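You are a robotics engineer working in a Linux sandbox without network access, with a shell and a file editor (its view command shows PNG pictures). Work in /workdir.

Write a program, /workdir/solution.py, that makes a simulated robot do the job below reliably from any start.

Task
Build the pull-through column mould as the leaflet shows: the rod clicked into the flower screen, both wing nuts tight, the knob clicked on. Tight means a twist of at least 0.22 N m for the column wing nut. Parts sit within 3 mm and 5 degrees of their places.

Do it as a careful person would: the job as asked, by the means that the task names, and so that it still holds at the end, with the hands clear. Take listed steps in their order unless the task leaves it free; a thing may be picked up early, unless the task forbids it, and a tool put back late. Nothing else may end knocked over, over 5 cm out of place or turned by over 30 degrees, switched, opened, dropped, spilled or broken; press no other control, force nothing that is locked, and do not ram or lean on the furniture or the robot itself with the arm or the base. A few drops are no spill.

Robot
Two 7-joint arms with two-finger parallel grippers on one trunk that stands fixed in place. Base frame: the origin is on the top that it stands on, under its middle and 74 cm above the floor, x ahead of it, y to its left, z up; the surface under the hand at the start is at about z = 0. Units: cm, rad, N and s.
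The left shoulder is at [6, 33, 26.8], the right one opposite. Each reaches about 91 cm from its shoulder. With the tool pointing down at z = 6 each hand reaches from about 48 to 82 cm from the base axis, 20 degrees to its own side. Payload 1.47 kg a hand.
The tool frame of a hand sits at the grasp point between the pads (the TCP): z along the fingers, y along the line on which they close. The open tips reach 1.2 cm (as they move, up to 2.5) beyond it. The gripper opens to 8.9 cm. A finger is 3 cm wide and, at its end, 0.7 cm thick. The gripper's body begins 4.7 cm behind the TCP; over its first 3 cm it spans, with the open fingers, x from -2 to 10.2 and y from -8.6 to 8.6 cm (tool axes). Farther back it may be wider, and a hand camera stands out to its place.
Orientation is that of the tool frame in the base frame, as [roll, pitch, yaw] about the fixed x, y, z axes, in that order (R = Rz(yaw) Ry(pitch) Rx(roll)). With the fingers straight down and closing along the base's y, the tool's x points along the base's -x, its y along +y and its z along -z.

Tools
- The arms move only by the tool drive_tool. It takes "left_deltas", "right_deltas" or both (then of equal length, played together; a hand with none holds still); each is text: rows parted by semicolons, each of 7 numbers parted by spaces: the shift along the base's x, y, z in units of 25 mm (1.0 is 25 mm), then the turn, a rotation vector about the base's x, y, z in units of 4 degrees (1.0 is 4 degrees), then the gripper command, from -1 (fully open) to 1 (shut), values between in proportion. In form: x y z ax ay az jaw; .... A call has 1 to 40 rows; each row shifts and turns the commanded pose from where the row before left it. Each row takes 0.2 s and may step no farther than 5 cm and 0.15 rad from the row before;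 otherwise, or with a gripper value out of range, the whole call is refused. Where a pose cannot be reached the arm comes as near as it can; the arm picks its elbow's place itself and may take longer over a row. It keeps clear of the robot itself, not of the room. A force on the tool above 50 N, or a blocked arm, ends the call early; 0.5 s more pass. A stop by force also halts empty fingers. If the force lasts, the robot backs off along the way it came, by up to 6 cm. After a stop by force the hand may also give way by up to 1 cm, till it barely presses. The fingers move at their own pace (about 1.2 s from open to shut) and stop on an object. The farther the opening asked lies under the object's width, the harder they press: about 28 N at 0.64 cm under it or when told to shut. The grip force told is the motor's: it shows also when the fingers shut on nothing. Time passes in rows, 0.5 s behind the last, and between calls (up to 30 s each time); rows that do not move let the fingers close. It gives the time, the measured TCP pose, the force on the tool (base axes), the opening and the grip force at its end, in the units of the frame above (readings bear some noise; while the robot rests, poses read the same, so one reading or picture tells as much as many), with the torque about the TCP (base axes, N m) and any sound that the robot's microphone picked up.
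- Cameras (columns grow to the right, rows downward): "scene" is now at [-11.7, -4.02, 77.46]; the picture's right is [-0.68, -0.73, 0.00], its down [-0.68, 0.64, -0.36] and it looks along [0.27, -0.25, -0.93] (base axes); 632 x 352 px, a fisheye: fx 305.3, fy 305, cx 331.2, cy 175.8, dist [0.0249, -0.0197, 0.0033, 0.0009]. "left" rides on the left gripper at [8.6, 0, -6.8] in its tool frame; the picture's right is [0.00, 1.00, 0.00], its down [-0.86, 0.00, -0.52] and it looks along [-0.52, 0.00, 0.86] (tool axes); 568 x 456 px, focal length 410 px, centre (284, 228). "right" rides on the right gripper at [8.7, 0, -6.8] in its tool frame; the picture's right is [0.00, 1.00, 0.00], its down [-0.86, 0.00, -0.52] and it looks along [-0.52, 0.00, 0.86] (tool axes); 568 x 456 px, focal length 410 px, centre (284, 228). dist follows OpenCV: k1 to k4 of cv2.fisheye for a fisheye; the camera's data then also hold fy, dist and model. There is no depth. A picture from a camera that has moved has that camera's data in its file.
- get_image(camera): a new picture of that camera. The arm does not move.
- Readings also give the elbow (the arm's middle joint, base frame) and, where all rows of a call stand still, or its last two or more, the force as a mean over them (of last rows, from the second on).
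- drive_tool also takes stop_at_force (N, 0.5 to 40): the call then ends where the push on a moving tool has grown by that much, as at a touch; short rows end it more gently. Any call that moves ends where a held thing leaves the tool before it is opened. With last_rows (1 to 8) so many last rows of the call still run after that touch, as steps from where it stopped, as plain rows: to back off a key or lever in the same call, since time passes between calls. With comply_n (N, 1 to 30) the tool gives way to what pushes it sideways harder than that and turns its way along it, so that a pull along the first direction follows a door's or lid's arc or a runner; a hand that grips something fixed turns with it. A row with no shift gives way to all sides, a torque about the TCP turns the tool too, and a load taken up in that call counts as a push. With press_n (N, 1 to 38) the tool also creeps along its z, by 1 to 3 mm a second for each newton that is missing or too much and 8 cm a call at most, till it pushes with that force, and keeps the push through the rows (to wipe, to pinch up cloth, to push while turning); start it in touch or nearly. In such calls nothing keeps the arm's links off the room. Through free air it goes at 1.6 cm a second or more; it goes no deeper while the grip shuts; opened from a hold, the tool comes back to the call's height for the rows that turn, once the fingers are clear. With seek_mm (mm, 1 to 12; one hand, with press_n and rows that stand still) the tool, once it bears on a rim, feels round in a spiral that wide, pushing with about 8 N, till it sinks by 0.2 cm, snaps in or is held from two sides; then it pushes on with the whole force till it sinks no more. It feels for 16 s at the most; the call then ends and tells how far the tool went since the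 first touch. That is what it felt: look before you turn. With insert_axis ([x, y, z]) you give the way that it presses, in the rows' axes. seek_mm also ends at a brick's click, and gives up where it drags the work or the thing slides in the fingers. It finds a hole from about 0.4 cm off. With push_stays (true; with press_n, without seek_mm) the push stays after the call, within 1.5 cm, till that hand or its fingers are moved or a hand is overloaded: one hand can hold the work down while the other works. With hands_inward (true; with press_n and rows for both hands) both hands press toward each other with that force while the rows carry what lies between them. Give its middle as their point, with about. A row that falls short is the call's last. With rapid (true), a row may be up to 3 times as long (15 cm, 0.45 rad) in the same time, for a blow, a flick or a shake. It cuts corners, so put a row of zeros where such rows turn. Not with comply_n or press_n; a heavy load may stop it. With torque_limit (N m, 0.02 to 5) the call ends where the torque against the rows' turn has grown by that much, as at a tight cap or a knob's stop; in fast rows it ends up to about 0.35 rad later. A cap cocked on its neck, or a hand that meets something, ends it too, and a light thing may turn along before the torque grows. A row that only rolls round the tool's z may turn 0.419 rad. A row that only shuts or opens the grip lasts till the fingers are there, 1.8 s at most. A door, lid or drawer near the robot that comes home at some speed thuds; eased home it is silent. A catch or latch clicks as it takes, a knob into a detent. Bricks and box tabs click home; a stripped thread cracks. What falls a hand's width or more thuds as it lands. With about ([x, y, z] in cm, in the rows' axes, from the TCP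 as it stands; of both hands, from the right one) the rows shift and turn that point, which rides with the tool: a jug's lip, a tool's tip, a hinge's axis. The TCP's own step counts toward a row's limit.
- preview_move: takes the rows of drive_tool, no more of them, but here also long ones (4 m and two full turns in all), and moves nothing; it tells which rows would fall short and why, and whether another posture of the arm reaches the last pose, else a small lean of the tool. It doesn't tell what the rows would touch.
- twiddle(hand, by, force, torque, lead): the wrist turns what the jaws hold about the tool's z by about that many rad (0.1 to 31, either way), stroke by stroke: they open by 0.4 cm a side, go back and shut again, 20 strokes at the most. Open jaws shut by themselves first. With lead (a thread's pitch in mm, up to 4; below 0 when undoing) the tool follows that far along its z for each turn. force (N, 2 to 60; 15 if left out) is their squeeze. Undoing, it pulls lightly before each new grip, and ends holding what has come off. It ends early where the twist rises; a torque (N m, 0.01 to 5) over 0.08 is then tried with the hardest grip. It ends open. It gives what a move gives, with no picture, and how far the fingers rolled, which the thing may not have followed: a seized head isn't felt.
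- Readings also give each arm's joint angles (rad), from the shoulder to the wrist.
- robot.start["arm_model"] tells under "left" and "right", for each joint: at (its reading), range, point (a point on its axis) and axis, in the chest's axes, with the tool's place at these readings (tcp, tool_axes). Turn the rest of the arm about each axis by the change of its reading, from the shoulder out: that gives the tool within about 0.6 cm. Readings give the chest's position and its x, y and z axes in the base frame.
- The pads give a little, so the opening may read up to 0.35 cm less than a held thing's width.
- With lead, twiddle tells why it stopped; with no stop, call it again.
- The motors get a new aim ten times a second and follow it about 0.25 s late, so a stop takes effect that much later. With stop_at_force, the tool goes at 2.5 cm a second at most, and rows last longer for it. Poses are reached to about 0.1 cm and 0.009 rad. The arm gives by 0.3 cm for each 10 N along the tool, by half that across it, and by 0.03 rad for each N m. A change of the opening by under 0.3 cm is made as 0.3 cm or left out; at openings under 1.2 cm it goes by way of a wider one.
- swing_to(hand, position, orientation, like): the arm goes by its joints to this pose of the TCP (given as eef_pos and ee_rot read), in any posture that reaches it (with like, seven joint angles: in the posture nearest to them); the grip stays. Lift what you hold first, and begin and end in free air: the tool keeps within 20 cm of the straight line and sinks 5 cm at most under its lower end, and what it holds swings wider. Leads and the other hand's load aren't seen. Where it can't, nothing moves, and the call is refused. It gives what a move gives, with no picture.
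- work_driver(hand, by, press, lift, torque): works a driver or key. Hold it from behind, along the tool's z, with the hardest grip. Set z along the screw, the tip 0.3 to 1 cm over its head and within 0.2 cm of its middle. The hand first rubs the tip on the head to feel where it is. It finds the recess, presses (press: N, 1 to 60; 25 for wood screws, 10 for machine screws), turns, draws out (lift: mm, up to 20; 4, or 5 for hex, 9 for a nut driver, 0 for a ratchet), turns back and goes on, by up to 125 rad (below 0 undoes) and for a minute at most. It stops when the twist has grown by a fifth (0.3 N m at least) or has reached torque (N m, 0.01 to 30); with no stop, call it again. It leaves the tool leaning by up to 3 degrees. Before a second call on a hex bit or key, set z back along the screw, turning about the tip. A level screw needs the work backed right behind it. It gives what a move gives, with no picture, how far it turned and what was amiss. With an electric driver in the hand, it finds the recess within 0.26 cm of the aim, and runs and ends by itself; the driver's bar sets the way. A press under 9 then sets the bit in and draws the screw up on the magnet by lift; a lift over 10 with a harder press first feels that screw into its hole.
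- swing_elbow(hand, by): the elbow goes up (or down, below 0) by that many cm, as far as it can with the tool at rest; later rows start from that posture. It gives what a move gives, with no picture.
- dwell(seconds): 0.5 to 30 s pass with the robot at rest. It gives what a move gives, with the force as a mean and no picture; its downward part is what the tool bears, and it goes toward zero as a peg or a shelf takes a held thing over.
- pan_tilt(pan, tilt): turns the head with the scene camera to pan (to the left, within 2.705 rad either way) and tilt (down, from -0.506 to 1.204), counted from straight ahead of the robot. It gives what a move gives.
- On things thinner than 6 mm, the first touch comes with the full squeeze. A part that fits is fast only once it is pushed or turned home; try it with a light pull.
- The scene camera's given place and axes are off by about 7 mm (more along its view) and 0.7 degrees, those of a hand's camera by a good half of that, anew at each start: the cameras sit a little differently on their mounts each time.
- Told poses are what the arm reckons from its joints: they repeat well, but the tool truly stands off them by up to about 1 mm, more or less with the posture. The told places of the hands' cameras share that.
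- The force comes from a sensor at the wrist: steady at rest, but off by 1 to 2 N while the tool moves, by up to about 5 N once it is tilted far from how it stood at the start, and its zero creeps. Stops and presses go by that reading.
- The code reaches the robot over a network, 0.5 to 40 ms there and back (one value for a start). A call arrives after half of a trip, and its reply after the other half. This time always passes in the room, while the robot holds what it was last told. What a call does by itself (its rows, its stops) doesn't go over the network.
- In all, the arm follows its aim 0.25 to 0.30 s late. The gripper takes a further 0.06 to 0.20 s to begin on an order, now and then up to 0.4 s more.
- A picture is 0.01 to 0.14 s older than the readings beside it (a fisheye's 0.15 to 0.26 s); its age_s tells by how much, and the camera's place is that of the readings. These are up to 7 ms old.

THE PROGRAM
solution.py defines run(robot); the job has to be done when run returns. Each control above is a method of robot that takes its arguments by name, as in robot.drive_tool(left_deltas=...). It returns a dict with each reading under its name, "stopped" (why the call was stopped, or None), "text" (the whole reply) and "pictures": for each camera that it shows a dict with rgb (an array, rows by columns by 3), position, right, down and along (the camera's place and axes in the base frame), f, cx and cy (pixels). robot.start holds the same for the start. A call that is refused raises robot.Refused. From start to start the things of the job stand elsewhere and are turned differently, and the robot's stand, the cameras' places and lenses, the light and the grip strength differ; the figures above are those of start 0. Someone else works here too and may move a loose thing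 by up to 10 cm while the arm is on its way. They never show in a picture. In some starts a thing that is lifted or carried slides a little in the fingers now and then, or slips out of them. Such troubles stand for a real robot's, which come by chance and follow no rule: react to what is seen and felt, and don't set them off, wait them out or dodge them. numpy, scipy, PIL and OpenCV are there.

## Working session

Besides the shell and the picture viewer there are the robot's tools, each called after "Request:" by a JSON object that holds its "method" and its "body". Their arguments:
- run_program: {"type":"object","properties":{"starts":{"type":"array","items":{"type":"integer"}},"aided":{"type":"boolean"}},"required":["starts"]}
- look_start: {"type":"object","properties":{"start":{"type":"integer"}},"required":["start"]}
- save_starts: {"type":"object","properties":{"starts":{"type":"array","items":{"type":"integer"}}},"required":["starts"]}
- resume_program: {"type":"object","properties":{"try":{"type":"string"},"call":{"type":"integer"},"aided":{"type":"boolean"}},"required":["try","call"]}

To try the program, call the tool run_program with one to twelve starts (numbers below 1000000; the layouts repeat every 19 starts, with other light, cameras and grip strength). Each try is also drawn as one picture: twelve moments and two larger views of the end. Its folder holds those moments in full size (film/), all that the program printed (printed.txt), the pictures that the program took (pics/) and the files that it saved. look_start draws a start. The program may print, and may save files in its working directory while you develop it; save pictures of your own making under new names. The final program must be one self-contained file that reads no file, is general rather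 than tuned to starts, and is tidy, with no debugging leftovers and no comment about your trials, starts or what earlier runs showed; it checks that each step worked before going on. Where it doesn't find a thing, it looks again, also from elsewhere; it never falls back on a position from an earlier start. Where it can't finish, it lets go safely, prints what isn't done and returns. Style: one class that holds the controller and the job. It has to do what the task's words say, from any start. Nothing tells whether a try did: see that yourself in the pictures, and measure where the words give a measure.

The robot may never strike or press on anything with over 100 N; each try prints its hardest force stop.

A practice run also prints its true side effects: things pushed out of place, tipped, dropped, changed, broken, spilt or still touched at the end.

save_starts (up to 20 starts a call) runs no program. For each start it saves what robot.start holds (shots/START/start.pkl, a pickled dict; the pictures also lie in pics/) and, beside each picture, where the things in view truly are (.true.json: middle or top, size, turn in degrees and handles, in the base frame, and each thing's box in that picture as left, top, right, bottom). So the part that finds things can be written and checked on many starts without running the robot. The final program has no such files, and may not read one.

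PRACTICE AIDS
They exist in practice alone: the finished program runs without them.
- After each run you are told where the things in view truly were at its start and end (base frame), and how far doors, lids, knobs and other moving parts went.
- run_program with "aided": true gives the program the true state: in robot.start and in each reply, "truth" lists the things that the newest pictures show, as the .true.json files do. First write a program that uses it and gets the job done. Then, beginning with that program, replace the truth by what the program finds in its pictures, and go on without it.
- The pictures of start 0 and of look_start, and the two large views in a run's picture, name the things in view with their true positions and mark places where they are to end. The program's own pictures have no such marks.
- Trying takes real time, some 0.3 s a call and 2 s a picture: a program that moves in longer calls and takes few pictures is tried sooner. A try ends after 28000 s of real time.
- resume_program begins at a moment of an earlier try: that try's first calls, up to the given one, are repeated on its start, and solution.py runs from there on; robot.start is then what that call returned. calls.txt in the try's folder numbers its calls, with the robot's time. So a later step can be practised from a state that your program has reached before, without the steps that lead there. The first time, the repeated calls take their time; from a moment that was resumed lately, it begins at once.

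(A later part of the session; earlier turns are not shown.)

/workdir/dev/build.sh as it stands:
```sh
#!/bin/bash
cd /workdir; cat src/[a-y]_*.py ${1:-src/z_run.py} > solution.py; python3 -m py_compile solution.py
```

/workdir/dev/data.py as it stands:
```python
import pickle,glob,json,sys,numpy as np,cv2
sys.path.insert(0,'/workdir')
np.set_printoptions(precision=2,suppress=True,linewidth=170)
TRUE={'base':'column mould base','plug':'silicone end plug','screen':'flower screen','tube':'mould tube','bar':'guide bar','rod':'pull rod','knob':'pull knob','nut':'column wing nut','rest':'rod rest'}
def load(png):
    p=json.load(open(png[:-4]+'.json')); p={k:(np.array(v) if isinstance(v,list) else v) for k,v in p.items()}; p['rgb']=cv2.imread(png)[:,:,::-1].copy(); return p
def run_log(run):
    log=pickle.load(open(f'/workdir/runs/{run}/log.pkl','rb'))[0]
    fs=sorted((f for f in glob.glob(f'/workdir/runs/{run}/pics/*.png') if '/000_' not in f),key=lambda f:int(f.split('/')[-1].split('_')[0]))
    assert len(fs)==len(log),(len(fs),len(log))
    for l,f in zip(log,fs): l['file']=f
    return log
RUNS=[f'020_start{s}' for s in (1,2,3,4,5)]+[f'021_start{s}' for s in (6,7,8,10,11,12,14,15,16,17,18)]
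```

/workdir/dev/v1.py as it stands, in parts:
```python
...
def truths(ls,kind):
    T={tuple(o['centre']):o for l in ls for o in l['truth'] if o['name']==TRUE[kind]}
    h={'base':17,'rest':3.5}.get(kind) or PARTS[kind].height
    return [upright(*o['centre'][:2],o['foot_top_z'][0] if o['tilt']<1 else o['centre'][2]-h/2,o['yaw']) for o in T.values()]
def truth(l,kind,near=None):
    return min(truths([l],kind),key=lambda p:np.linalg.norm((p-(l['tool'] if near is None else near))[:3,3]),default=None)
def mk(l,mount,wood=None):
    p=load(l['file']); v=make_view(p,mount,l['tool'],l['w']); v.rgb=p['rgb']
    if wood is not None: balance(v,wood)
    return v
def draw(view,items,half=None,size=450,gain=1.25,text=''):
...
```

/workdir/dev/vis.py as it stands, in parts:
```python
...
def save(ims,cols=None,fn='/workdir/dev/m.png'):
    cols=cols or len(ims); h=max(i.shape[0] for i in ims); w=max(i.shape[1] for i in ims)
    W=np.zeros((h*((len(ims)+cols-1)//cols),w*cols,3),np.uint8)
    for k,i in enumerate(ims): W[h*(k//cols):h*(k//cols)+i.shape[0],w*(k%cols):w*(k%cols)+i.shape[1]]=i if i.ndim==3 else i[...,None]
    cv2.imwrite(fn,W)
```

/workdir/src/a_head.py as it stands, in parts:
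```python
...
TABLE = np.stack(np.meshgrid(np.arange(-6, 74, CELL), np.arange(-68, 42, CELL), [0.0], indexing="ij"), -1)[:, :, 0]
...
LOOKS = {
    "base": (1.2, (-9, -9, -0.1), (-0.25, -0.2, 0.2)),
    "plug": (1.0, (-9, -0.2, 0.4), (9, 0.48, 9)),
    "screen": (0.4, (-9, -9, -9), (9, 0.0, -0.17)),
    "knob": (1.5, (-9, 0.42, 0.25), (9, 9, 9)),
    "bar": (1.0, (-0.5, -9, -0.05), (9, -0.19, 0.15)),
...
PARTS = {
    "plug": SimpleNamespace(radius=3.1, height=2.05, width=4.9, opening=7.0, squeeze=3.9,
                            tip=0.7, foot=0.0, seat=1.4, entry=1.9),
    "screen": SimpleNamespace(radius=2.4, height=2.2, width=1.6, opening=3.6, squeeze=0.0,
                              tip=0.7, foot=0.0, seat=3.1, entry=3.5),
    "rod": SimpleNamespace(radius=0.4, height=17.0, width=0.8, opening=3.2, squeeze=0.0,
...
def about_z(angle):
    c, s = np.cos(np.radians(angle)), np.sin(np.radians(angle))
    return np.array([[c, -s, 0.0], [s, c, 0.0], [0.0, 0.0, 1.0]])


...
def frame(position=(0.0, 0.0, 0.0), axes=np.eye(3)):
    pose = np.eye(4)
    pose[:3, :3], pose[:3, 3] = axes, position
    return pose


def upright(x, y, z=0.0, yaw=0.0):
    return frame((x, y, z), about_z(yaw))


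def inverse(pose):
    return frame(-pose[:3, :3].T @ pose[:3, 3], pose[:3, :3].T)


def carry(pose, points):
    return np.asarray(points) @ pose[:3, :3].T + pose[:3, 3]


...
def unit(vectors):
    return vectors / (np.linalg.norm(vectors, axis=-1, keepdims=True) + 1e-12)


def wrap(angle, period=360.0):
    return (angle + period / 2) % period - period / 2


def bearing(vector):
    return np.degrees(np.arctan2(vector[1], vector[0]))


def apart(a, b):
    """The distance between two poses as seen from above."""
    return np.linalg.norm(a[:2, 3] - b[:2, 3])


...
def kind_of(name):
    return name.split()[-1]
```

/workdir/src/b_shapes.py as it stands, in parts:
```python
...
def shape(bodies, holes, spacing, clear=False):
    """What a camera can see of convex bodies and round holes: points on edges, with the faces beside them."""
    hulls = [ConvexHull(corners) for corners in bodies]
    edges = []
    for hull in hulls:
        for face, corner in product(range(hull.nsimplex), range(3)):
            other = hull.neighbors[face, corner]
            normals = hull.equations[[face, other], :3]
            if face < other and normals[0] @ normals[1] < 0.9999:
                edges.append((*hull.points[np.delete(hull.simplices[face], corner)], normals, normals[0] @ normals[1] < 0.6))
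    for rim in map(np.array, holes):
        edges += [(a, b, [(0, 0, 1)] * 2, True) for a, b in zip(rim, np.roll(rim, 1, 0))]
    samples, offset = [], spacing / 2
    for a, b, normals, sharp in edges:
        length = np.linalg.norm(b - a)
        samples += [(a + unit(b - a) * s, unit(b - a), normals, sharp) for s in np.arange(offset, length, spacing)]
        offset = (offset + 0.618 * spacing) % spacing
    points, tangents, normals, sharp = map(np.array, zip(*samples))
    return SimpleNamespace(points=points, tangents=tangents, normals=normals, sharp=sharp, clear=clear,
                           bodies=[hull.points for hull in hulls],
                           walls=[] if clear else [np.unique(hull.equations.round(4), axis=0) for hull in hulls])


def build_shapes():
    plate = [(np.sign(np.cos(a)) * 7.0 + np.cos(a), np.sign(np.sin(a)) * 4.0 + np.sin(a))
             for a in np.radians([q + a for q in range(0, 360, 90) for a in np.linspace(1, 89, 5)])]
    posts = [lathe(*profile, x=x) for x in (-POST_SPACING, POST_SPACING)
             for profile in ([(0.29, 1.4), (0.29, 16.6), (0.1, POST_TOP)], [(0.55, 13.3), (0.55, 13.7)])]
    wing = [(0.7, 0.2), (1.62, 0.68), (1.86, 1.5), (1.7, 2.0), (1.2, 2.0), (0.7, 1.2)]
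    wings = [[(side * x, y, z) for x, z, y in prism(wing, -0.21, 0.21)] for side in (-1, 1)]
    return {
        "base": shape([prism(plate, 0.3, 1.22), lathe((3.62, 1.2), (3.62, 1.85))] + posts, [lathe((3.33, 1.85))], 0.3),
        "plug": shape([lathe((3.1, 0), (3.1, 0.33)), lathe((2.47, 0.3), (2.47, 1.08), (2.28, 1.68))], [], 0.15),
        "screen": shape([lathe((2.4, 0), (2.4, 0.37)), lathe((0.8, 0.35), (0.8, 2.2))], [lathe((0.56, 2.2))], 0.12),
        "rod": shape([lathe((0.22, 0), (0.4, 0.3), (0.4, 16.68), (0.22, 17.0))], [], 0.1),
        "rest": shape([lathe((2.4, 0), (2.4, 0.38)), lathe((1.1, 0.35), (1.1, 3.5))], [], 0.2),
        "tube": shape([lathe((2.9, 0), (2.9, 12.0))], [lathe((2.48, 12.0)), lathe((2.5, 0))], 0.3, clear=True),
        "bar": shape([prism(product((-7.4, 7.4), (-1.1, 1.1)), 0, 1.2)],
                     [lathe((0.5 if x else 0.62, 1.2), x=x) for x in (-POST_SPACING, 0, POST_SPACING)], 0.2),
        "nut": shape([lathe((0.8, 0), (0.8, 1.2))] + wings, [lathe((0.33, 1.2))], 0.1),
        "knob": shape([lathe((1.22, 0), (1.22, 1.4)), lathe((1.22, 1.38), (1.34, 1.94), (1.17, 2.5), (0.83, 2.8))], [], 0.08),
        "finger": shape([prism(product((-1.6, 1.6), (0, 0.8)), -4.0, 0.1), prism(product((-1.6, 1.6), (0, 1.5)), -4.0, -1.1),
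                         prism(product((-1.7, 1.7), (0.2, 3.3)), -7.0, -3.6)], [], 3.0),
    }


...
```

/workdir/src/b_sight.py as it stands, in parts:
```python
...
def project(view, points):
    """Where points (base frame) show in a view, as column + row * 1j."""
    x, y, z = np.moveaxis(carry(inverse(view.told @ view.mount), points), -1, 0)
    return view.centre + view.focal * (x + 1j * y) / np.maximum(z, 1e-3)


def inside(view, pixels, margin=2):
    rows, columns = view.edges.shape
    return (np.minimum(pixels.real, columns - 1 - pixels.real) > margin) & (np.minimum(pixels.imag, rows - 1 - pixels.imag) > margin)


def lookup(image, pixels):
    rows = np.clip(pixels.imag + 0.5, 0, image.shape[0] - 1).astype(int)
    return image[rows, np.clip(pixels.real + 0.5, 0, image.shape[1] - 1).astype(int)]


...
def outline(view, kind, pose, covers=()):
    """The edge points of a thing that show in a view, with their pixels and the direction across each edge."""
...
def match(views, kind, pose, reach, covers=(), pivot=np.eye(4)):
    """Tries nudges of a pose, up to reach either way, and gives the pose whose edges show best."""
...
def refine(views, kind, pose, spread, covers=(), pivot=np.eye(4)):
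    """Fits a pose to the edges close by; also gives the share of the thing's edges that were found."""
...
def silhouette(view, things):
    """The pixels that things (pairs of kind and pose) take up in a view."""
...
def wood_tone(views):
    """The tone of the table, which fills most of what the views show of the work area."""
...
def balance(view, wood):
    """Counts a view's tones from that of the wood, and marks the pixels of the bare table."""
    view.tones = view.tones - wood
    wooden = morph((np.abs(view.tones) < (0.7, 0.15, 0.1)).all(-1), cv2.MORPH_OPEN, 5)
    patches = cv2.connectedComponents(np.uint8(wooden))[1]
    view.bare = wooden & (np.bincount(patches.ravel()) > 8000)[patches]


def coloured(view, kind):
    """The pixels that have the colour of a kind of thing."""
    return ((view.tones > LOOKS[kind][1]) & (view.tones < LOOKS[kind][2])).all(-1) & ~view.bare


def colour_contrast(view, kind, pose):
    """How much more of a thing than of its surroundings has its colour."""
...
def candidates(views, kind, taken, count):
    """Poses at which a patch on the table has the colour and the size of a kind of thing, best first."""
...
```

View /workdir/dev/m.png

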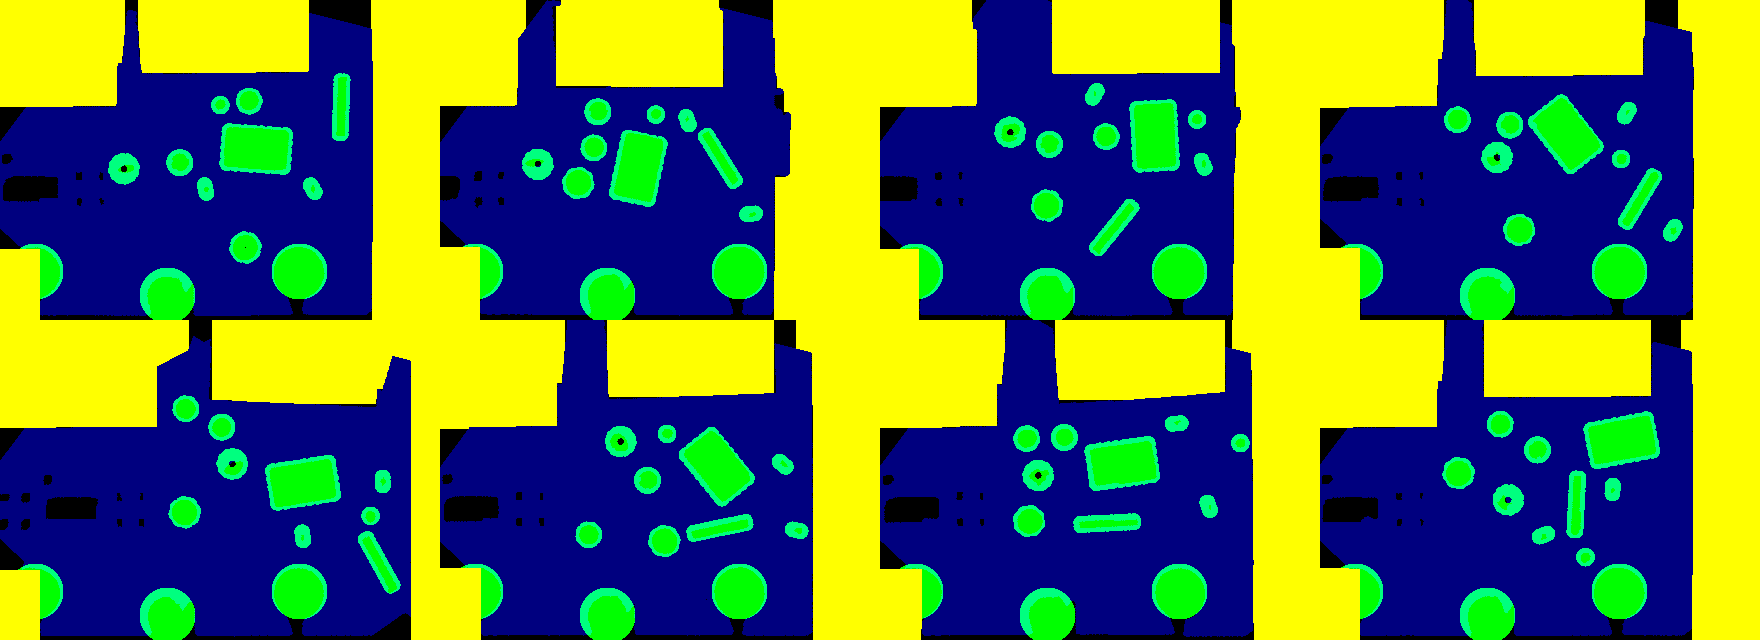

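```bash
cd /workdir/dev && cat >> v1.py <<'E'
def cals():
    c=pickle.load(open('/tmp/cal0.pkl','rb')); c.update(pickle.load(open('/tmp/cal1.pkl','rb'))); return c
E
python3 - <<'E'
from v1 import *
C=cals(); r='021_start10'; log=run_log(r); mount,w,b=C[r,'right']; print(w)
q=truths(log[:7],'bar')[0]
for l in log[1:4]:
    v=mk(l,mount,w); m=silhouette(v,[('bar',q)])&~v.blind
    print(np.percentile(v.tones[m],[10,50,90],axis=0).T.ravel(), coloured(v,'bar')[m].mean())
vs=[mk(l,mount,w) for l in log[1:7]]
print([(c[:2,3],bearing(c[:3,0])) for c in candidates(vs,'bar',np.zeros(TABLE.shape[:2],bool),4)],q[:2,3])
print(np.array([c[1] for c in C.values()]).T)
# list of moves
for r in RUNS:
    st=pickle.load(open(f'/workdir/runs/{r}/log.pkl','rb'))[1]
    print(r[9:],[x[:90] for x in open(f'/workdir/runs/{r}/printed.txt').read().split('\n') if x[:4] in('MOVE','SLID')][:3], {o['tilt'] for s in st[:30] for o in s['truth'] or [] if o['name']=='pull rod'})
E
```

```text
[ 4.82  0.34 -0.05]
[-0.17  0.56  0.59 -0.34 -0.33 -0.2   0.03  0.04  0.05] 0.8872046366473473
[-0.24  0.55  0.61 -0.34 -0.33 -0.21  0.03  0.04  0.05] 0.8794765840220385
[-0.23  0.26  0.41 -0.33 -0.31 -0.13  0.02  0.04  0.04] 0.7414187643020596
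[(array([-6. , 10.5]), np.float64(90.0)), (array([ 13.25, -52.75]), np.float64(29.999999999999996)), (array([-6. , 22.5]), np.float64(90.0)), (array([-6.  , 13.75]), np.float64(90.0))] [ 13.3 -52.9]
[[ 4.79  4.69  4.88  4.94  4.88  4.85  4.82  4.74  4.76  4.79  4.83  4.89  4.83  4.61  4.82  4.79  4.89  4.76  4.82  4.75]
 [ 0.47  0.55  0.37  0.36  0.44  0.4   0.34  0.48  0.47  0.5   0.47  0.44  0.4   0.44  0.37  0.37  0.36  0.33  0.45  0.39]
 [-0.07 -0.06 -0.07 -0.07 -0.05 -0.05 -0.05 -0.07 -0.08 -0.09 -0.05 -0.07 -0.09 -0.08 -0.05 -0.07 -0.06 -0.05 -0.08 -0.07]]
1 ['MOVED second nut [26.6 -9.5  0. ] [ 24.3 -13.1   0. ] tool [26.61 -9.5   6.41]', 'MOVED second nut [ 24.3 -13.1   0. ] [ 22.6 -15.8   0. ] tool [ 24.23 -13.12   6.45]'] {0}
2 ['SLID knob 587.6 [ 0.05 -0.09 -0.06] 2', 'SLID knob 589.1 [-0.02  0.04 -0.  ] 2'] {0}
3 [] {0}
4 ['MOVED plug [32.7  6.2  0. ] [35.8  7.9  0. ] tool [32.72  6.22  6.46]', 'MOVED plug [35.8  7.9  0. ] [40.5 10.6  0. ] tool [35.79  7.95  6.42]'] {0}
5 ['SLID knob 585.5 [-0.1   0.04 -0.03] 3', 'SLID knob 588.7 [ 0.06  0.01 -0.08] 3', 'SLID knob 590.2 [ 0.05 -0.03  0.06] 3'] {0}
6 [] {0}
7 [] {0}
8 ['MOVED plug [  9.8 -11.2   0. ] [  8.2 -11.1   0. ] tool [  9.78 -11.29   6.36]', 'MOVED plug [  8.2 -11.1   0. ] [  1.3 -10.7   0. ] tool [  8.21 -11.17   6.45]', 'SLID plug 82.7 [-0.1   0.    0.33] 2'] {0}
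10 [] {0}
11 [] {0}
12 ['MOVED plug [ 18.6 -14.2   0. ] [ 17.2 -15.6   0. ] tool [ 18.57 -14.32   6.45]', 'MOVED plug [ 17.2 -15.6   0. ] [ 11.9 -21.4   0. ] tool [ 17.13 -15.68   6.48]'] {0}
14 [] {0}
15 ['MOVED bar [ 23.1 -14.9   0. ] [ 27.5 -16.9   0. ] tool [ 22.99 -14.22   5.99]', 'MOVED bar [ 27.5 -16.9   0. ] [ 28.6 -17.4   0. ] tool [ 27.45 -16.19   6.02]'] {0}
16 ['SLID plug 71.6 [ 0.01 -0.04  0.42] 2', 'MOVED bar [ 55.6 -31.3   0. ] [ 61.2 -33.1   0. ] tool [ 52.22 -31.89   5.88]', 'MOVED bar [ 61.2 -33.1   0. ] [ 63.6 -33.9   0. ] tool [ 57.13 -33.87   6.13]'] {0}
17 ['SLID rod 135.7 [0.03 0.04 0.9 ] 0'] {0}
18 [] {0}
```

```bash
cd /workdir/dev && python3 - <<'E'
from v1 import *
C=cals(); r='021_start10'; log=run_log(r); mount,w,b=C[r,'right']
q=truths(log[:7],'bar')[0]
vs=[mk(l,mount) for l in log[1:7]]; w=wood_tone(vs); print(w)
for v in vs: balance(v,w)
Cs=candidates(vs,'bar',np.zeros(TABLE.shape[:2],bool),8); print([(c[:2,3]) for c in Cs])
c=min(Cs,key=lambda c:apart(c,q))
vs=[v for v in vs if inside(v,project(v,c[:3,3])) and not lookup(v.blind,project(v,c[:3,3]))]
p=match(vs,'bar',c,(1,1,0,0,0,8)); print(len(vs),p[:2,3],bearing(p[:3,0]),refine(vs,'bar',p,(.3,.3,0,0,0,2)))
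E
```

```text
[ 4.96  0.35 -0.05]
[array([-6. , 10.5]), array([ 13.25, -52.75]), array([-6. , 22.5]), array([-6.  , 13.75]), array([-6., 17.]), array([ -6.  , -15.25]), array([ -6.  , -41.25]), array([-6.  , 25.75])]
2 [ 13.25 -52.75] 28.666666666666668 (array([[  0.88,  -0.48,   0.  ,  13.26],
       [  0.48,   0.88,   0.  , -52.85],
       [  0.  ,   0.  ,   1.  ,   0.  ],
       [  0.  ,   0.  ,   0.  ,   1.  ]]), np.float64(0.857631433555144))
```

```bash
cd /workdir/dev && cat > t8.py <<'E'
from v1 import *
from collections import defaultdict
C=cals(); R=defaultdict(list); rng=np.random.default_rng(0)
for r in RUNS[int(sys.argv[1])::2]:
    for l in run_log(r):
        if l['tag']!='locate': continue
        k=kind_of(l['name']); q=truth(l,k)
        if q is None or apart(q,l['poses'][l['name']])>.5: continue
        mount,w,b=C[r,l['hand']]; v=mk(l,mount,w)
        cov=[(kind_of(n),p) for n,p in l['poses'].items() if n!=l['name'] and apart(p,q)<25]
        seated=q[2,3]>1; low=l['tool'][2,3]-q[2,3]-PARTS[k].tip<4.5
        reach=np.array((1,1,0,0,0,{'bar':5,'nut':90}.get(k,0)))
        def go(g):
            p,e=refine([v],k,match([v],k,g,reach,cov),np.minimum(reach,9)/3,cov); return p,e,(colour_contrast(v,k,p) if k in LOOKS else 1)
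        p,e,c=go(q@upright(*rng.normal(0,.25,2),0,rng.normal(0,2)))
        f,fe,fc=go(q@upright(*about_z(rng.uniform(0,360))[:2,0]*rng.uniform(2,4)))
        d=(p-q)[:3,3]@about_z(bearing(-l['tool'][:3,0]))
        R[k,seated,low].append((d[0],d[1],wrap(bearing(p[:3,0])-bearing(q[:3,0]),180)*(reach[5]>0),e,c,e*c,fe*(apart(f,q)>.5),fe*fc*(apart(f,q)>.5),l['file']))
pickle.dump(R,open(f'/tmp/r{sys.argv[1]}.pkl','wb'))
E
cat > rep.py <<'E'
from v1 import *
R=pickle.load(open('/tmp/r0.pkl','rb'))
for k,v in pickle.load(open('/tmp/r1.pkl','rb')).items(): R[k]+=v
for k,v in R.items():
    A=np.array([x[:-1] for x in v]); print(' '.join(str(x)[:6] for x in k),len(A),'mean',A[:,:3].mean(0),'max',np.abs(A[:,:3]).max(0),'min',A[:,3:6].min(0),'med',np.median(A[:,3:6],0),'false',A[:,6:].max(0),v[np.hypot(A[:,0],A[:,1]).argmax()][-1][18:-4])
E
export OMP_NUM_THREADS=1; python3 t8.py 0 & python3 t8.py 1; wait; python3 rep.py
```

```text
plug False False 18 mean [ 0.01 -0.01  0.  ] max [0.19 0.12 0.  ] min [0.72 0.96 0.69] med [0.77 0.97 0.75] false [0.12 0.04] start6/pics/059_right
plug False True 17 mean [ 0.01 -0.01  0.  ] max [0.16 0.12 0.  ] min [0.65 0.96 0.62] med [0.77 0.97 0.74] false [0.13 0.06] start6/pics/068_right
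plug True False 16 mean [-0.01 -0.    0.  ] max [0.1  0.08 0.  ] min [0.56 0.76 0.43] med [0.66 0.81 0.53] false [0.28 0.14] start10/pics/064_right
screen False False 16 mean [0.02 0.02 0.  ] max [0.11 0.11 0.  ] min [0.74 0.82 0.63] med [0.82 0.84 0.69] false [0.15 0.04] start6/pics/091_right
screen False True 16 mean [0.02 0.01 0.  ] max [0.11 0.1  0.  ] min [0.68 0.71 0.59] med [0.78 0.86 0.65] false [0.18 0.05] start6/pics/095_right
screen True False 16 mean [0.   0.01 0.  ] max [0.09 0.13 0.  ] min [0.66 0.76 0.52] med [0.76 0.78 0.59] false [0.29 0.04] start2/pics/104_right
rod False False 16 mean [-0.01  0.01  0.  ] max [0.15 0.11 0.  ] min [0.56 1.   0.56] med [0.74 1.   0.74] false [0.36 0.36] start6/pics/116_right
rod False True 16 mean [-0.04  0.01  0.  ] max [0.13 0.11 0.  ] min [0.68 1.   0.68] med [0.79 1.   0.79] false [0.5 0.5] start3/pics/103_right
rod True False 16 mean [0.01 0.01 0.  ] max [0.22 0.08 0.  ] min [0.42 1.   0.42] med [0.67 1.   0.67] false [0.54 0.54] start17/pics/133_right
tube False False 16 mean [-0.02  0.01  0.  ] max [0.1  0.13 0.  ] min [0.37 0.31 0.16] med [0.53 0.41 0.22] false [0.08 0.01] start14/pics/134_right
tube False True 16 mean [-0.01  0.01  0.  ] max [0.12 0.11 0.  ] min [0.36 0.07 0.03] med [0.48 0.3  0.14] false [0.05 0.01] start2/pics/144_right
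tube True False 13 mean [-0.04  0.02  0.  ] max [0.15 0.12 0.  ] min [ 0.75 -0.37 -0.3 ] med [ 0.78 -0.05 -0.04] false [0.24 0.04] start2/pics/163_right
bar False False 13 mean [-0.02  0.03  0.18] max [0.09 0.09 0.99] min [0.74 0.53 0.44] med [0.85 0.86 0.71] false [ 0.3  -0.09] start3/pics/167_right
bar False True 13 mean [-0.03  0.03  0.19] max [0.11 0.1  0.99] min [0.4  0.65 0.26] med [0.79 0.8  0.64] false [0.63 0.52] start12/pics/204_right
bar True False 13 mean [-0.08  0.01  0.13] max [0.96 0.08 0.72] min [0.58 0.13 0.1 ] med [0.78 0.37 0.29] false [0.74 0.33] start12/pics/220_right
nut False False 28 mean [-0.02  0.01 -0.05] max [0.13 0.12 1.99] min [0.48 0.26 0.13] med [0.62 0.66 0.41] false [0.32 0.03] start6/pics/206_right
nut False True 27 mean [-0.03  0.01  0.06] max [0.15 0.12 1.03] min [ 0.52 -0.19 -0.1 ] med [0.75 0.56 0.42] false [0.4  0.01] start6/pics/324_right
nut True False 50 mean [-0.02  0.01  0.13] max [0.27 0.14 1.06] min [ 0.51 -0.05 -0.03] med [0.6  0.42 0.25] false [0.22 0.07] start2/pics/431_right
nut True True 25 mean [ 0.08  0.01 -1.04] max [ 1.67  0.71 46.93] min [ 0.09 -0.   -0.  ] med [0.66 0.39 0.26] false [0.2  0.08] start4/pics/287_right
knob False False 12 mean [-0.02  0.03  0.  ] max [0.13 0.1  0.  ] min [0.64 0.54 0.42] med [0.75 0.61 0.46] false [0.17 0.03] start6/pics/437_right
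knob False True 12 mean [-0.05  0.03  0.  ] max [0.2  0.11 0.  ] min [0.59 0.59 0.39] med [0.68 0.65 0.43] false [0.23 0.1 ] start2/pics/439_right
knob True False 12 mean [-0.04  0.03  0.  ] max [0.09 0.08 0.  ] min [0.67 0.61 0.45] med [0.71 0.83 0.58] false [0.22 0.  ] start2/pics/463_right
```

```bash
cd /workdir/dev && cat > t9.py <<'E'
from v1 import *
from collections import defaultdict
C=cals(); R=defaultdict(list); rng=np.random.default_rng(0); ims=[]
for r in RUNS[int(sys.argv[1])::2]:
    log=run_log(r)
    for i,l in enumerate(log):
        if l['tag']!='held': continue
        k=kind_of(l['name']); part=PARTS[k]; mount,w,b=C[r,l['hand']]
        if log[i-1]['tag']=='locate':
            a=log[i-1]; v=mk(a,mount,w); p,e=refine([v],k,match([v],k,truth(a,k),(.3,.3,0,0,0,0)),(.3,.3,0,0,0,2*(k in('bar','nut')))); held=inverse(a['tool'])@p; held[1,3]=0; n=0
        v=mk(l,mount,w); q=truth(l,k); n+=1
        if q is None: continue
        g=l['tool']@held
        pivot=inverse(g)@frame(carry(g,(0,0,part.tip+.8)),about_z(bearing(-l['tool'][:3,0])))
        p,e=refine([v],k,match([v],k,g,(0,0,.4,0,3,0),pivot=pivot),(.08,.05,.3,.5,2,1*(k in('bar','nut'))),pivot=pivot)
        p2,e2=refine([v],k,match([v],k,g,(0,0,3,0,5,0),pivot=pivot),(.08,.05,.3,.5,2,1*(k in('bar','nut'))),pivot=pivot)
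        if e2>e+.03: p,e=p2,e2
        H=about_z(bearing(-l['tool'][:3,0])); d=(carry(p,(0,0,part.height/2))-carry(q,(0,0,part.height/2)))@H
        eb=1; tb=truth(l,'base')
        if n>1 and tb is not None:
            cov=[(k,p)]+[(kind_of(m),x) for m,x in l['poses'].items() if m not in(l['name'],'base') and apart(x,tb)<25]
            bb,eb=refine([v],'base',match([v],'base',tb,(.6,.6,0,0,0,3),cov),(.3,.3,0,0,0,1),cov)
            d-=(carry(bb@inverse(tb),q[:3,3])-q[:3,3])@H
        tilt=np.degrees(p[:3,2]@H)
        R[k,min(n,3)].append((*d,e,eb,e2,abs(tilt[0]),abs(tilt[1]),l['file']))
pickle.dump(R,open(f'/tmp/r{sys.argv[1]}.pkl','wb'))
E
export OMP_NUM_THREADS=1; python3 t9.py 0 & python3 t9.py 1; wait; python3 rep.py
```

```text
plug 1 16 mean [ 0.04 -0.01 -0.03] max [0.18 0.06 0.34] min [0.38 1.   0.3 ] med [0.5  1.   0.49] false [3.46 0.32] start6/pics/072_right
plug 2 16 mean [ 0.02 -0.   -0.04] max [0.19 0.09 0.18] min [0.31 0.74 0.3 ] med [0.55 0.8  0.5 ] false [4.76 0.37] start4/pics/089_left
plug 3 17 mean [ 0.01 -0.01 -0.01] max [0.17 0.08 0.18] min [0.31 0.66 0.33] med [0.56 0.8  0.53] false [2.79 0.35] start12/pics/089_left
screen 1 16 mean [ 0.05  0.01 -0.06] max [0.17 0.11 0.13] min [0.66 1.   0.65] med [0.73 1.   0.74] false [1.91 0.13] start6/pics/099_right
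screen 2 16 mean [ 0.04 -0.02 -0.03] max [0.14 0.08 0.08] min [0.54 0.74 0.54] med [0.77 0.83 0.76] false [1.9  0.38] start3/pics/084_right
screen 3 20 mean [ 0.01 -0.01 -0.04] max [0.13 0.08 0.12] min [0.61 0.67 0.58] med [0.67 0.86 0.66] false [1.91 0.27] start11/pics/092_right
rod 1 16 mean [0.14 0.01 0.28] max [0.56 0.17 3.49] min [0.59 1.   0.58] med [0.7 1.  0.7] false [5.18 0.63] start10/pics/104_right
rod 2 16 mean [ 0.19 -0.02  0.32] max [0.47 0.11 1.71] min [0.42 0.77 0.43] med [0.69 0.82 0.67] false [3.53 0.45] start2/pics/120_right
rod 3 16 mean [ 0.14 -0.01  0.18] max [0.47 0.1  3.15] min [0.41 0.77 0.37] med [0.67 0.82 0.66] false [3.88 0.46] start2/pics/123_right
tube 1 14 mean [-0.01  0.03 -0.02] max [0.16 0.18 0.39] min [0.23 1.   0.2 ] med [0.5 1.  0.5] false [1.6  0.62] start11/pics/155_right
tube 2 13 mean [-0.   -0.06  0.03] max [0.21 0.29 0.09] min [0.44 0.33 0.44] med [0.57 0.37 0.57] false [1.61 0.54] start15/pics/178_right
tube 3 15 mean [-0.02 -0.02  0.03] max [0.08 0.13 0.16] min [0.49 0.5  0.5 ] med [0.59 0.57 0.59] false [0.94 0.5 ] start15/pics/182_right
bar 1 13 mean [-0.03  0.03  0.  ] max [0.08 0.08 0.07] min [0.63 1.   0.4 ] med [0.7 1.  0.7] false [0.57 0.1 ] start14/pics/169_right
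bar 2 13 mean [-0.02 -0.01  0.01] max [0.13 0.18 0.08] min [0.57 0.42 0.58] med [0.68 0.64 0.68] false [0.92 0.48] start15/pics/217_right
bar 3 15 mean [-0.02 -0.03  0.  ] max [0.09 0.13 0.11] min [0.65 0.41 0.65] med [0.69 0.67 0.69] false [2.05 0.47] start15/pics/221_right
nut 1 26 mean [-0.02  0.01  0.  ] max [0.2  0.12 0.13] min [0.54 1.   0.53] med [0.64 1.   0.64] false [1.45 0.26] start6/pics/328_right
nut 2 25 mean [-0.05 -0.01  0.02] max [0.26 0.11 0.14] min [0.37 0.49 0.37] med [0.64 0.71 0.63] false [5.06 0.42] start5/pics/204_right
nut 3 26 mean [-0.03  0.    0.01] max [0.16 0.11 0.12] min [0.37 0.48 0.37] med [0.6  0.71 0.59] false [2.42 0.41] start15/pics/249_right
knob 1 12 mean [-0.04  0.01 -0.01] max [0.14 0.08 0.1 ] min [0.51 1.   0.4 ] med [0.58 1.   0.57] false [1.06 0.15] start5/pics/444_right
knob 2 12 mean [-0.04 -0.02 -0.02] max [0.14 0.07 0.06] min [0.47 0.58 0.34] med [0.61 0.69 0.6 ] false [1.57 0.33] start12/pics/486_right
knob 3 12 mean [-0.03 -0.02 -0.01] max [0.15 0.11 0.05] min [0.55 0.6  0.47] med [0.61 0.69 0.61] false [0.91 0.33] start15/pics/497_right
```

```bash
cd /workdir/dev && cat > t10.py <<'E'
from v1 import *
C=cals(); ims=[]; k=sys.argv[1]
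for r in [x for x in RUNS if x[9:] in sys.argv[2:]]:
    log=run_log(r)
    for l in [l for l in log if l['name'] and kind_of(l['name'])==k][1:5]:
        mount,w,b=C[r,l['hand']]; v=mk(l,mount,w); q=truth(l,k)
        ims.append(draw(v,[(k,q,v.covers)],text=l['file'][18:]))
save(ims,4)
E
python3 t10.py rod 10 2 17
```

```text
(no output)
```

View /workdir/dev/m.png

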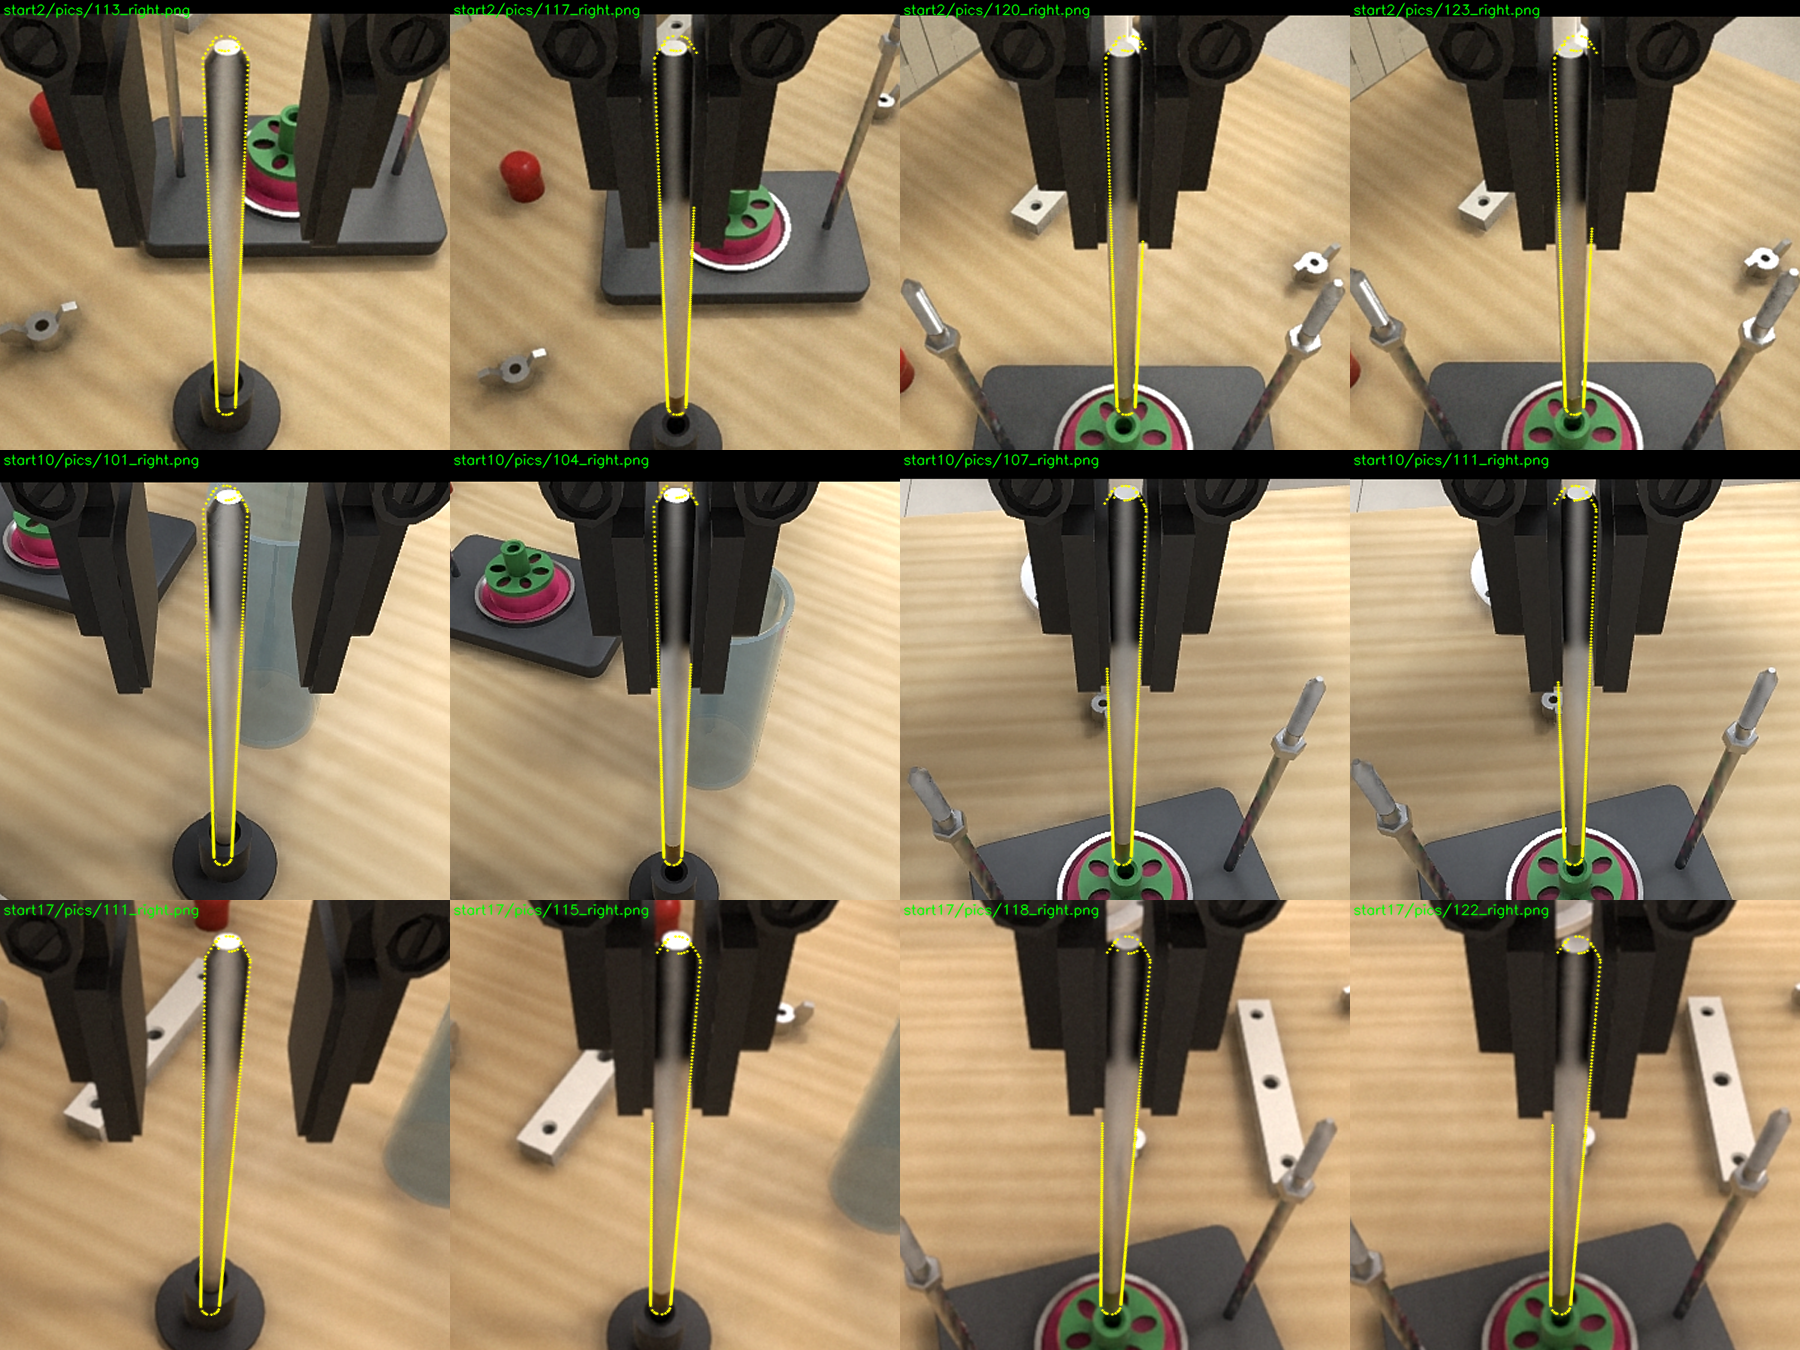

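```bash
cd /workdir && python3 - <<'E'
p='src/b_shapes.py'; s=open(p).read()
s=s.replace('''        samples += [(a + unit(b - a) * s, unit(b - a), normals, sharp) for s in np.arange(offset, length, spacing)]
''','''        samples += [(a + unit(b - a) * s, unit(b - a), normals, sharp)
                    for s in np.arange(offset, length, max(spacing, length / 30))]
''')
s=s.replace('''(0.4, 16.68), (0.22, 17.0))], [], 0.1)''','''(0.4, 16.68), (0.22, 17.0))], [], 0.02)''')
open(p,'w').write(s)
p='dev/t9.py'; s=open(p).read()
s=s.replace("a=log[i-1]; v=mk(a,mount,w); p,e=refine([v],k,match([v],k,truth(a,k),(.3,.3,0,0,0,0)),(.3,.3,0,0,0,2*(k in('bar','nut'))))",
"a=log[i-1]; vs=[mk(x,mount,w) for x in log[i-NV:i]]; p,e=refine(vs,k,match(vs,k,truth(a,k),(.3,.3,.2*(NV>1),0,0,0)),(.3,.3,ZS,0,0,2*(k in('bar','nut'))))")
s=s.replace("C=cals();","NV,ZS,XS=eval(sys.argv[2]); C=cals();").replace("(.08,.05,.3,.5,2,","(XS,.05,.3,.5,P/2,").replace("(0,0,.4,0,3,0)","(0,0,.4,0,P,0)").replace("(0,0,3,0,5,0)","(0,0,3,0,P,0)").replace("        g=l['tool']@held","        g=l['tool']@held; P=1.5 if k=='rod' else 3")
open(p,'w').write(s)
E
cat > dev/rep2.py <<'E'
from v1 import *
R=pickle.load(open('/tmp/r0.pkl','rb'))
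for k,v in pickle.load(open('/tmp/r1.pkl','rb')).items(): R[k]+=v
for k,v in R.items():
    A=np.array([x[:-1] for x in v])
    if k[1]==3 or k[0]=='rod': print(k[0],k[1],'rms',(np.sqrt((A[:,:3]**2).mean(0))*1000).round().astype(int),'max',(np.abs(A[:,:3]).max(0)*100).round().astype(int),'tilt',A[:,6].max().round(1),'e',A[:,3].min().round(2),end=' | ')
print()
E
dev/build.sh dev/z_aided.py; cd dev; export OMP_NUM_THREADS=1; for a in 1,0,.08 1,0,.02 2,.15,.02 2,.15,.08; do echo $a; python3 t9.py 0 $a & python3 t9.py 1 $a; wait; python3 rep2.py; done
```

```text
1,0,.08
plug 3 rms [65 43 56] max [17  8 17] tilt 2.8 e 0.41 | screen 3 rms [60 47 52] max [14  8 11] tilt 2.1 e 0.6 | rod 1 rms [84 57 43] max [17 17 11] tilt 0.6 e 0.58 | rod 2 rms [152  38 179] max [36 12 52] tilt 1.9 e 0.42 | rod 3 rms [170  45 668] max [ 38  11 259] tilt 2.1 e 0.38 | tube 3 rms [47 69 63] max [ 8 14 16] tilt 1.0 e 0.48 | bar 3 rms [46 67 52] max [ 9 13 13] tilt 2.7 e 0.53 | nut 3 rms [76 67 52] max [15 12 12] tilt 2.4 e 0.37 | knob 3 rms [71 53 26] max [15 11  5] tilt 1.0 e 0.54 | 
1,0,.02
plug 3 rms [77 49 73] max [17  8 17] tilt 3.5 e 0.39 | screen 3 rms [70 46 60] max [14  7 12] tilt 2.4 e 0.63 | rod 1 rms [82 57 44] max [16 17 10] tilt 0.6 e 0.58 | rod 2 rms [148  38 181] max [35 12 52] tilt 2.0 e 0.42 | rod 3 rms [167  45 669] max [ 37  11 259] tilt 2.1 e 0.38 | tube 3 rms [68 70 58] max [18 14 14] tilt 1.2 e 0.46 | bar 3 rms [68 68 73] max [13 13 18] tilt 2.6 e 0.42 | nut 3 rms [81 67 56] max [17 12 13] tilt 2.4 e 0.37 | knob 3 rms [81 52 29] max [15 11  6] tilt 1.0 e 0.51 | 
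2,.15,.02
plug 3 rms [64 48 73] max [16  8 15] tilt 3.4 e 0.37 | screen 3 rms [69 46 85] max [13  8 15] tilt 2.2 e 0.62 | rod 1 rms [66 57 91] max [12 17 18] tilt 0.7 e 0.54 | rod 2 rms [143  37 938] max [ 36  11 369] tilt 2.2 e 0.42 | rod 3 rms [160  48 853] max [ 34  10 332] tilt 2.0 e 0.35 | tube 3 rms [69 70 58] max [18 14 14] tilt 1.2 e 0.46 | bar 3 rms [53 68 69] max [12 13 17] tilt 2.8 e 0.44 | nut 3 rms [84 67 68] max [16 11 12] tilt 2.8 e 0.35 | knob 3 rms [85 54 53] max [14 11  9] tilt 2.0 e 0.55 | 
2,.15,.08
plug 3 rms [60 42 68] max [17  8 16] tilt 2.9 e 0.42 | screen 3 rms [60 46 66] max [14  8 14] tilt 2.2 e 0.62 | rod 1 rms [64 57 85] max [12 17 17] tilt 0.7 e 0.54 | rod 2 rms [144  37 940] max [ 37  11 369] tilt 2.2 e 0.42 | rod 3 rms [162  48 850] max [ 34  10 331] tilt 2.0 e 0.35 | tube 3 rms [67 70 62] max [19 14 16] tilt 1.2 e 0.45 | bar 3 rms [42 67 51] max [ 9 13 13] tilt 2.8 e 0.52 | nut 3 rms [79 67 64] max [15 11 11] tilt 2.8 e 0.36 | knob 3 rms [83 54 50] max [14 11 10] tilt 2.0 e 0.55 | 
```

```bash
cd /workdir/dev && cat > t11.py <<'E'
from v1 import *
C=cals(); ims=[]; k='rod'
def crop(v,z,pts,half,size=230):
    k=size/2/half; u,w=z.real,z.imag
    im=cv2.warpAffine(np.clip(v.rgb[...,::-1]*1.3,0,255).astype(np.uint8),np.array([[-k,0,size/2+u*k],[0,-k,size/2+w*k]]),(size,size),flags=cv2.INTER_CUBIC)
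    for z in pts[::2]: cv2.circle(im,(int((size/2-(z.real-u)*k)*16),int((size/2-(z.imag-w)*k)*16)),8,(0,255,255),-1,cv2.LINE_AA,4)
    return im
for r in RUNS:
    l=[l for l in run_log(r) if l['name']==k][4]; mount,w,b=C[r,l['hand']]; v=mk(l,mount,w); q=truth(l,k)
    pts=outline(v,k,q,v.covers)[1]
    ims+=[crop(v,project(v,carry(q,(0,0,17))),pts,30),crop(v,project(v,q[:3,3]),pts,25)]
print(len(pts))
save(ims,8)
E
python3 t11.py
```

```text
227
```

View /workdir/dev/m.png

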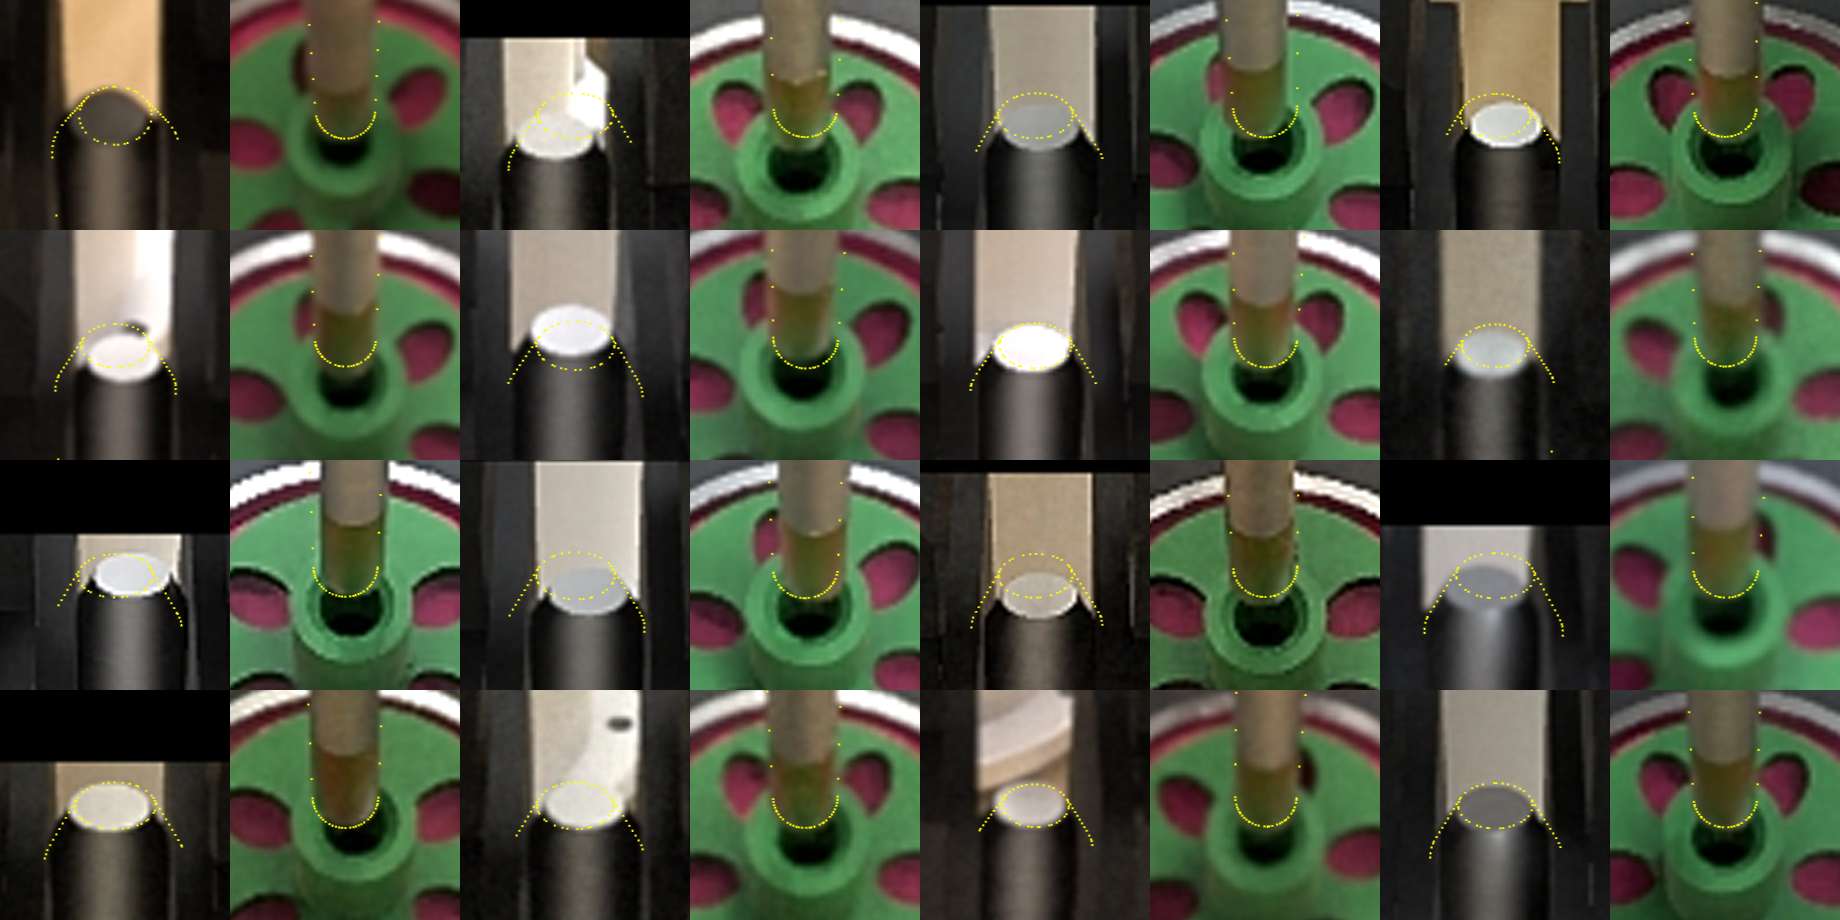

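```bash
cd /workdir/dev && python3 - <<'E'
from v1 import *
C=cals(); ims=[]
for r in ['020_start4','021_start15','020_start5']:
    log=run_log(r)
    for l in [l for l in log if l['name']=='first nut']:
        mount,w,b=C[r,l['hand']]; v=mk(l,mount,w); q=truth(l,'nut')
        ims.append(draw(v,[('nut',q,v.covers)],text=l['file'][18:],size=235,half=130))
save(ims,8)
E
```

```text
(no output)
```

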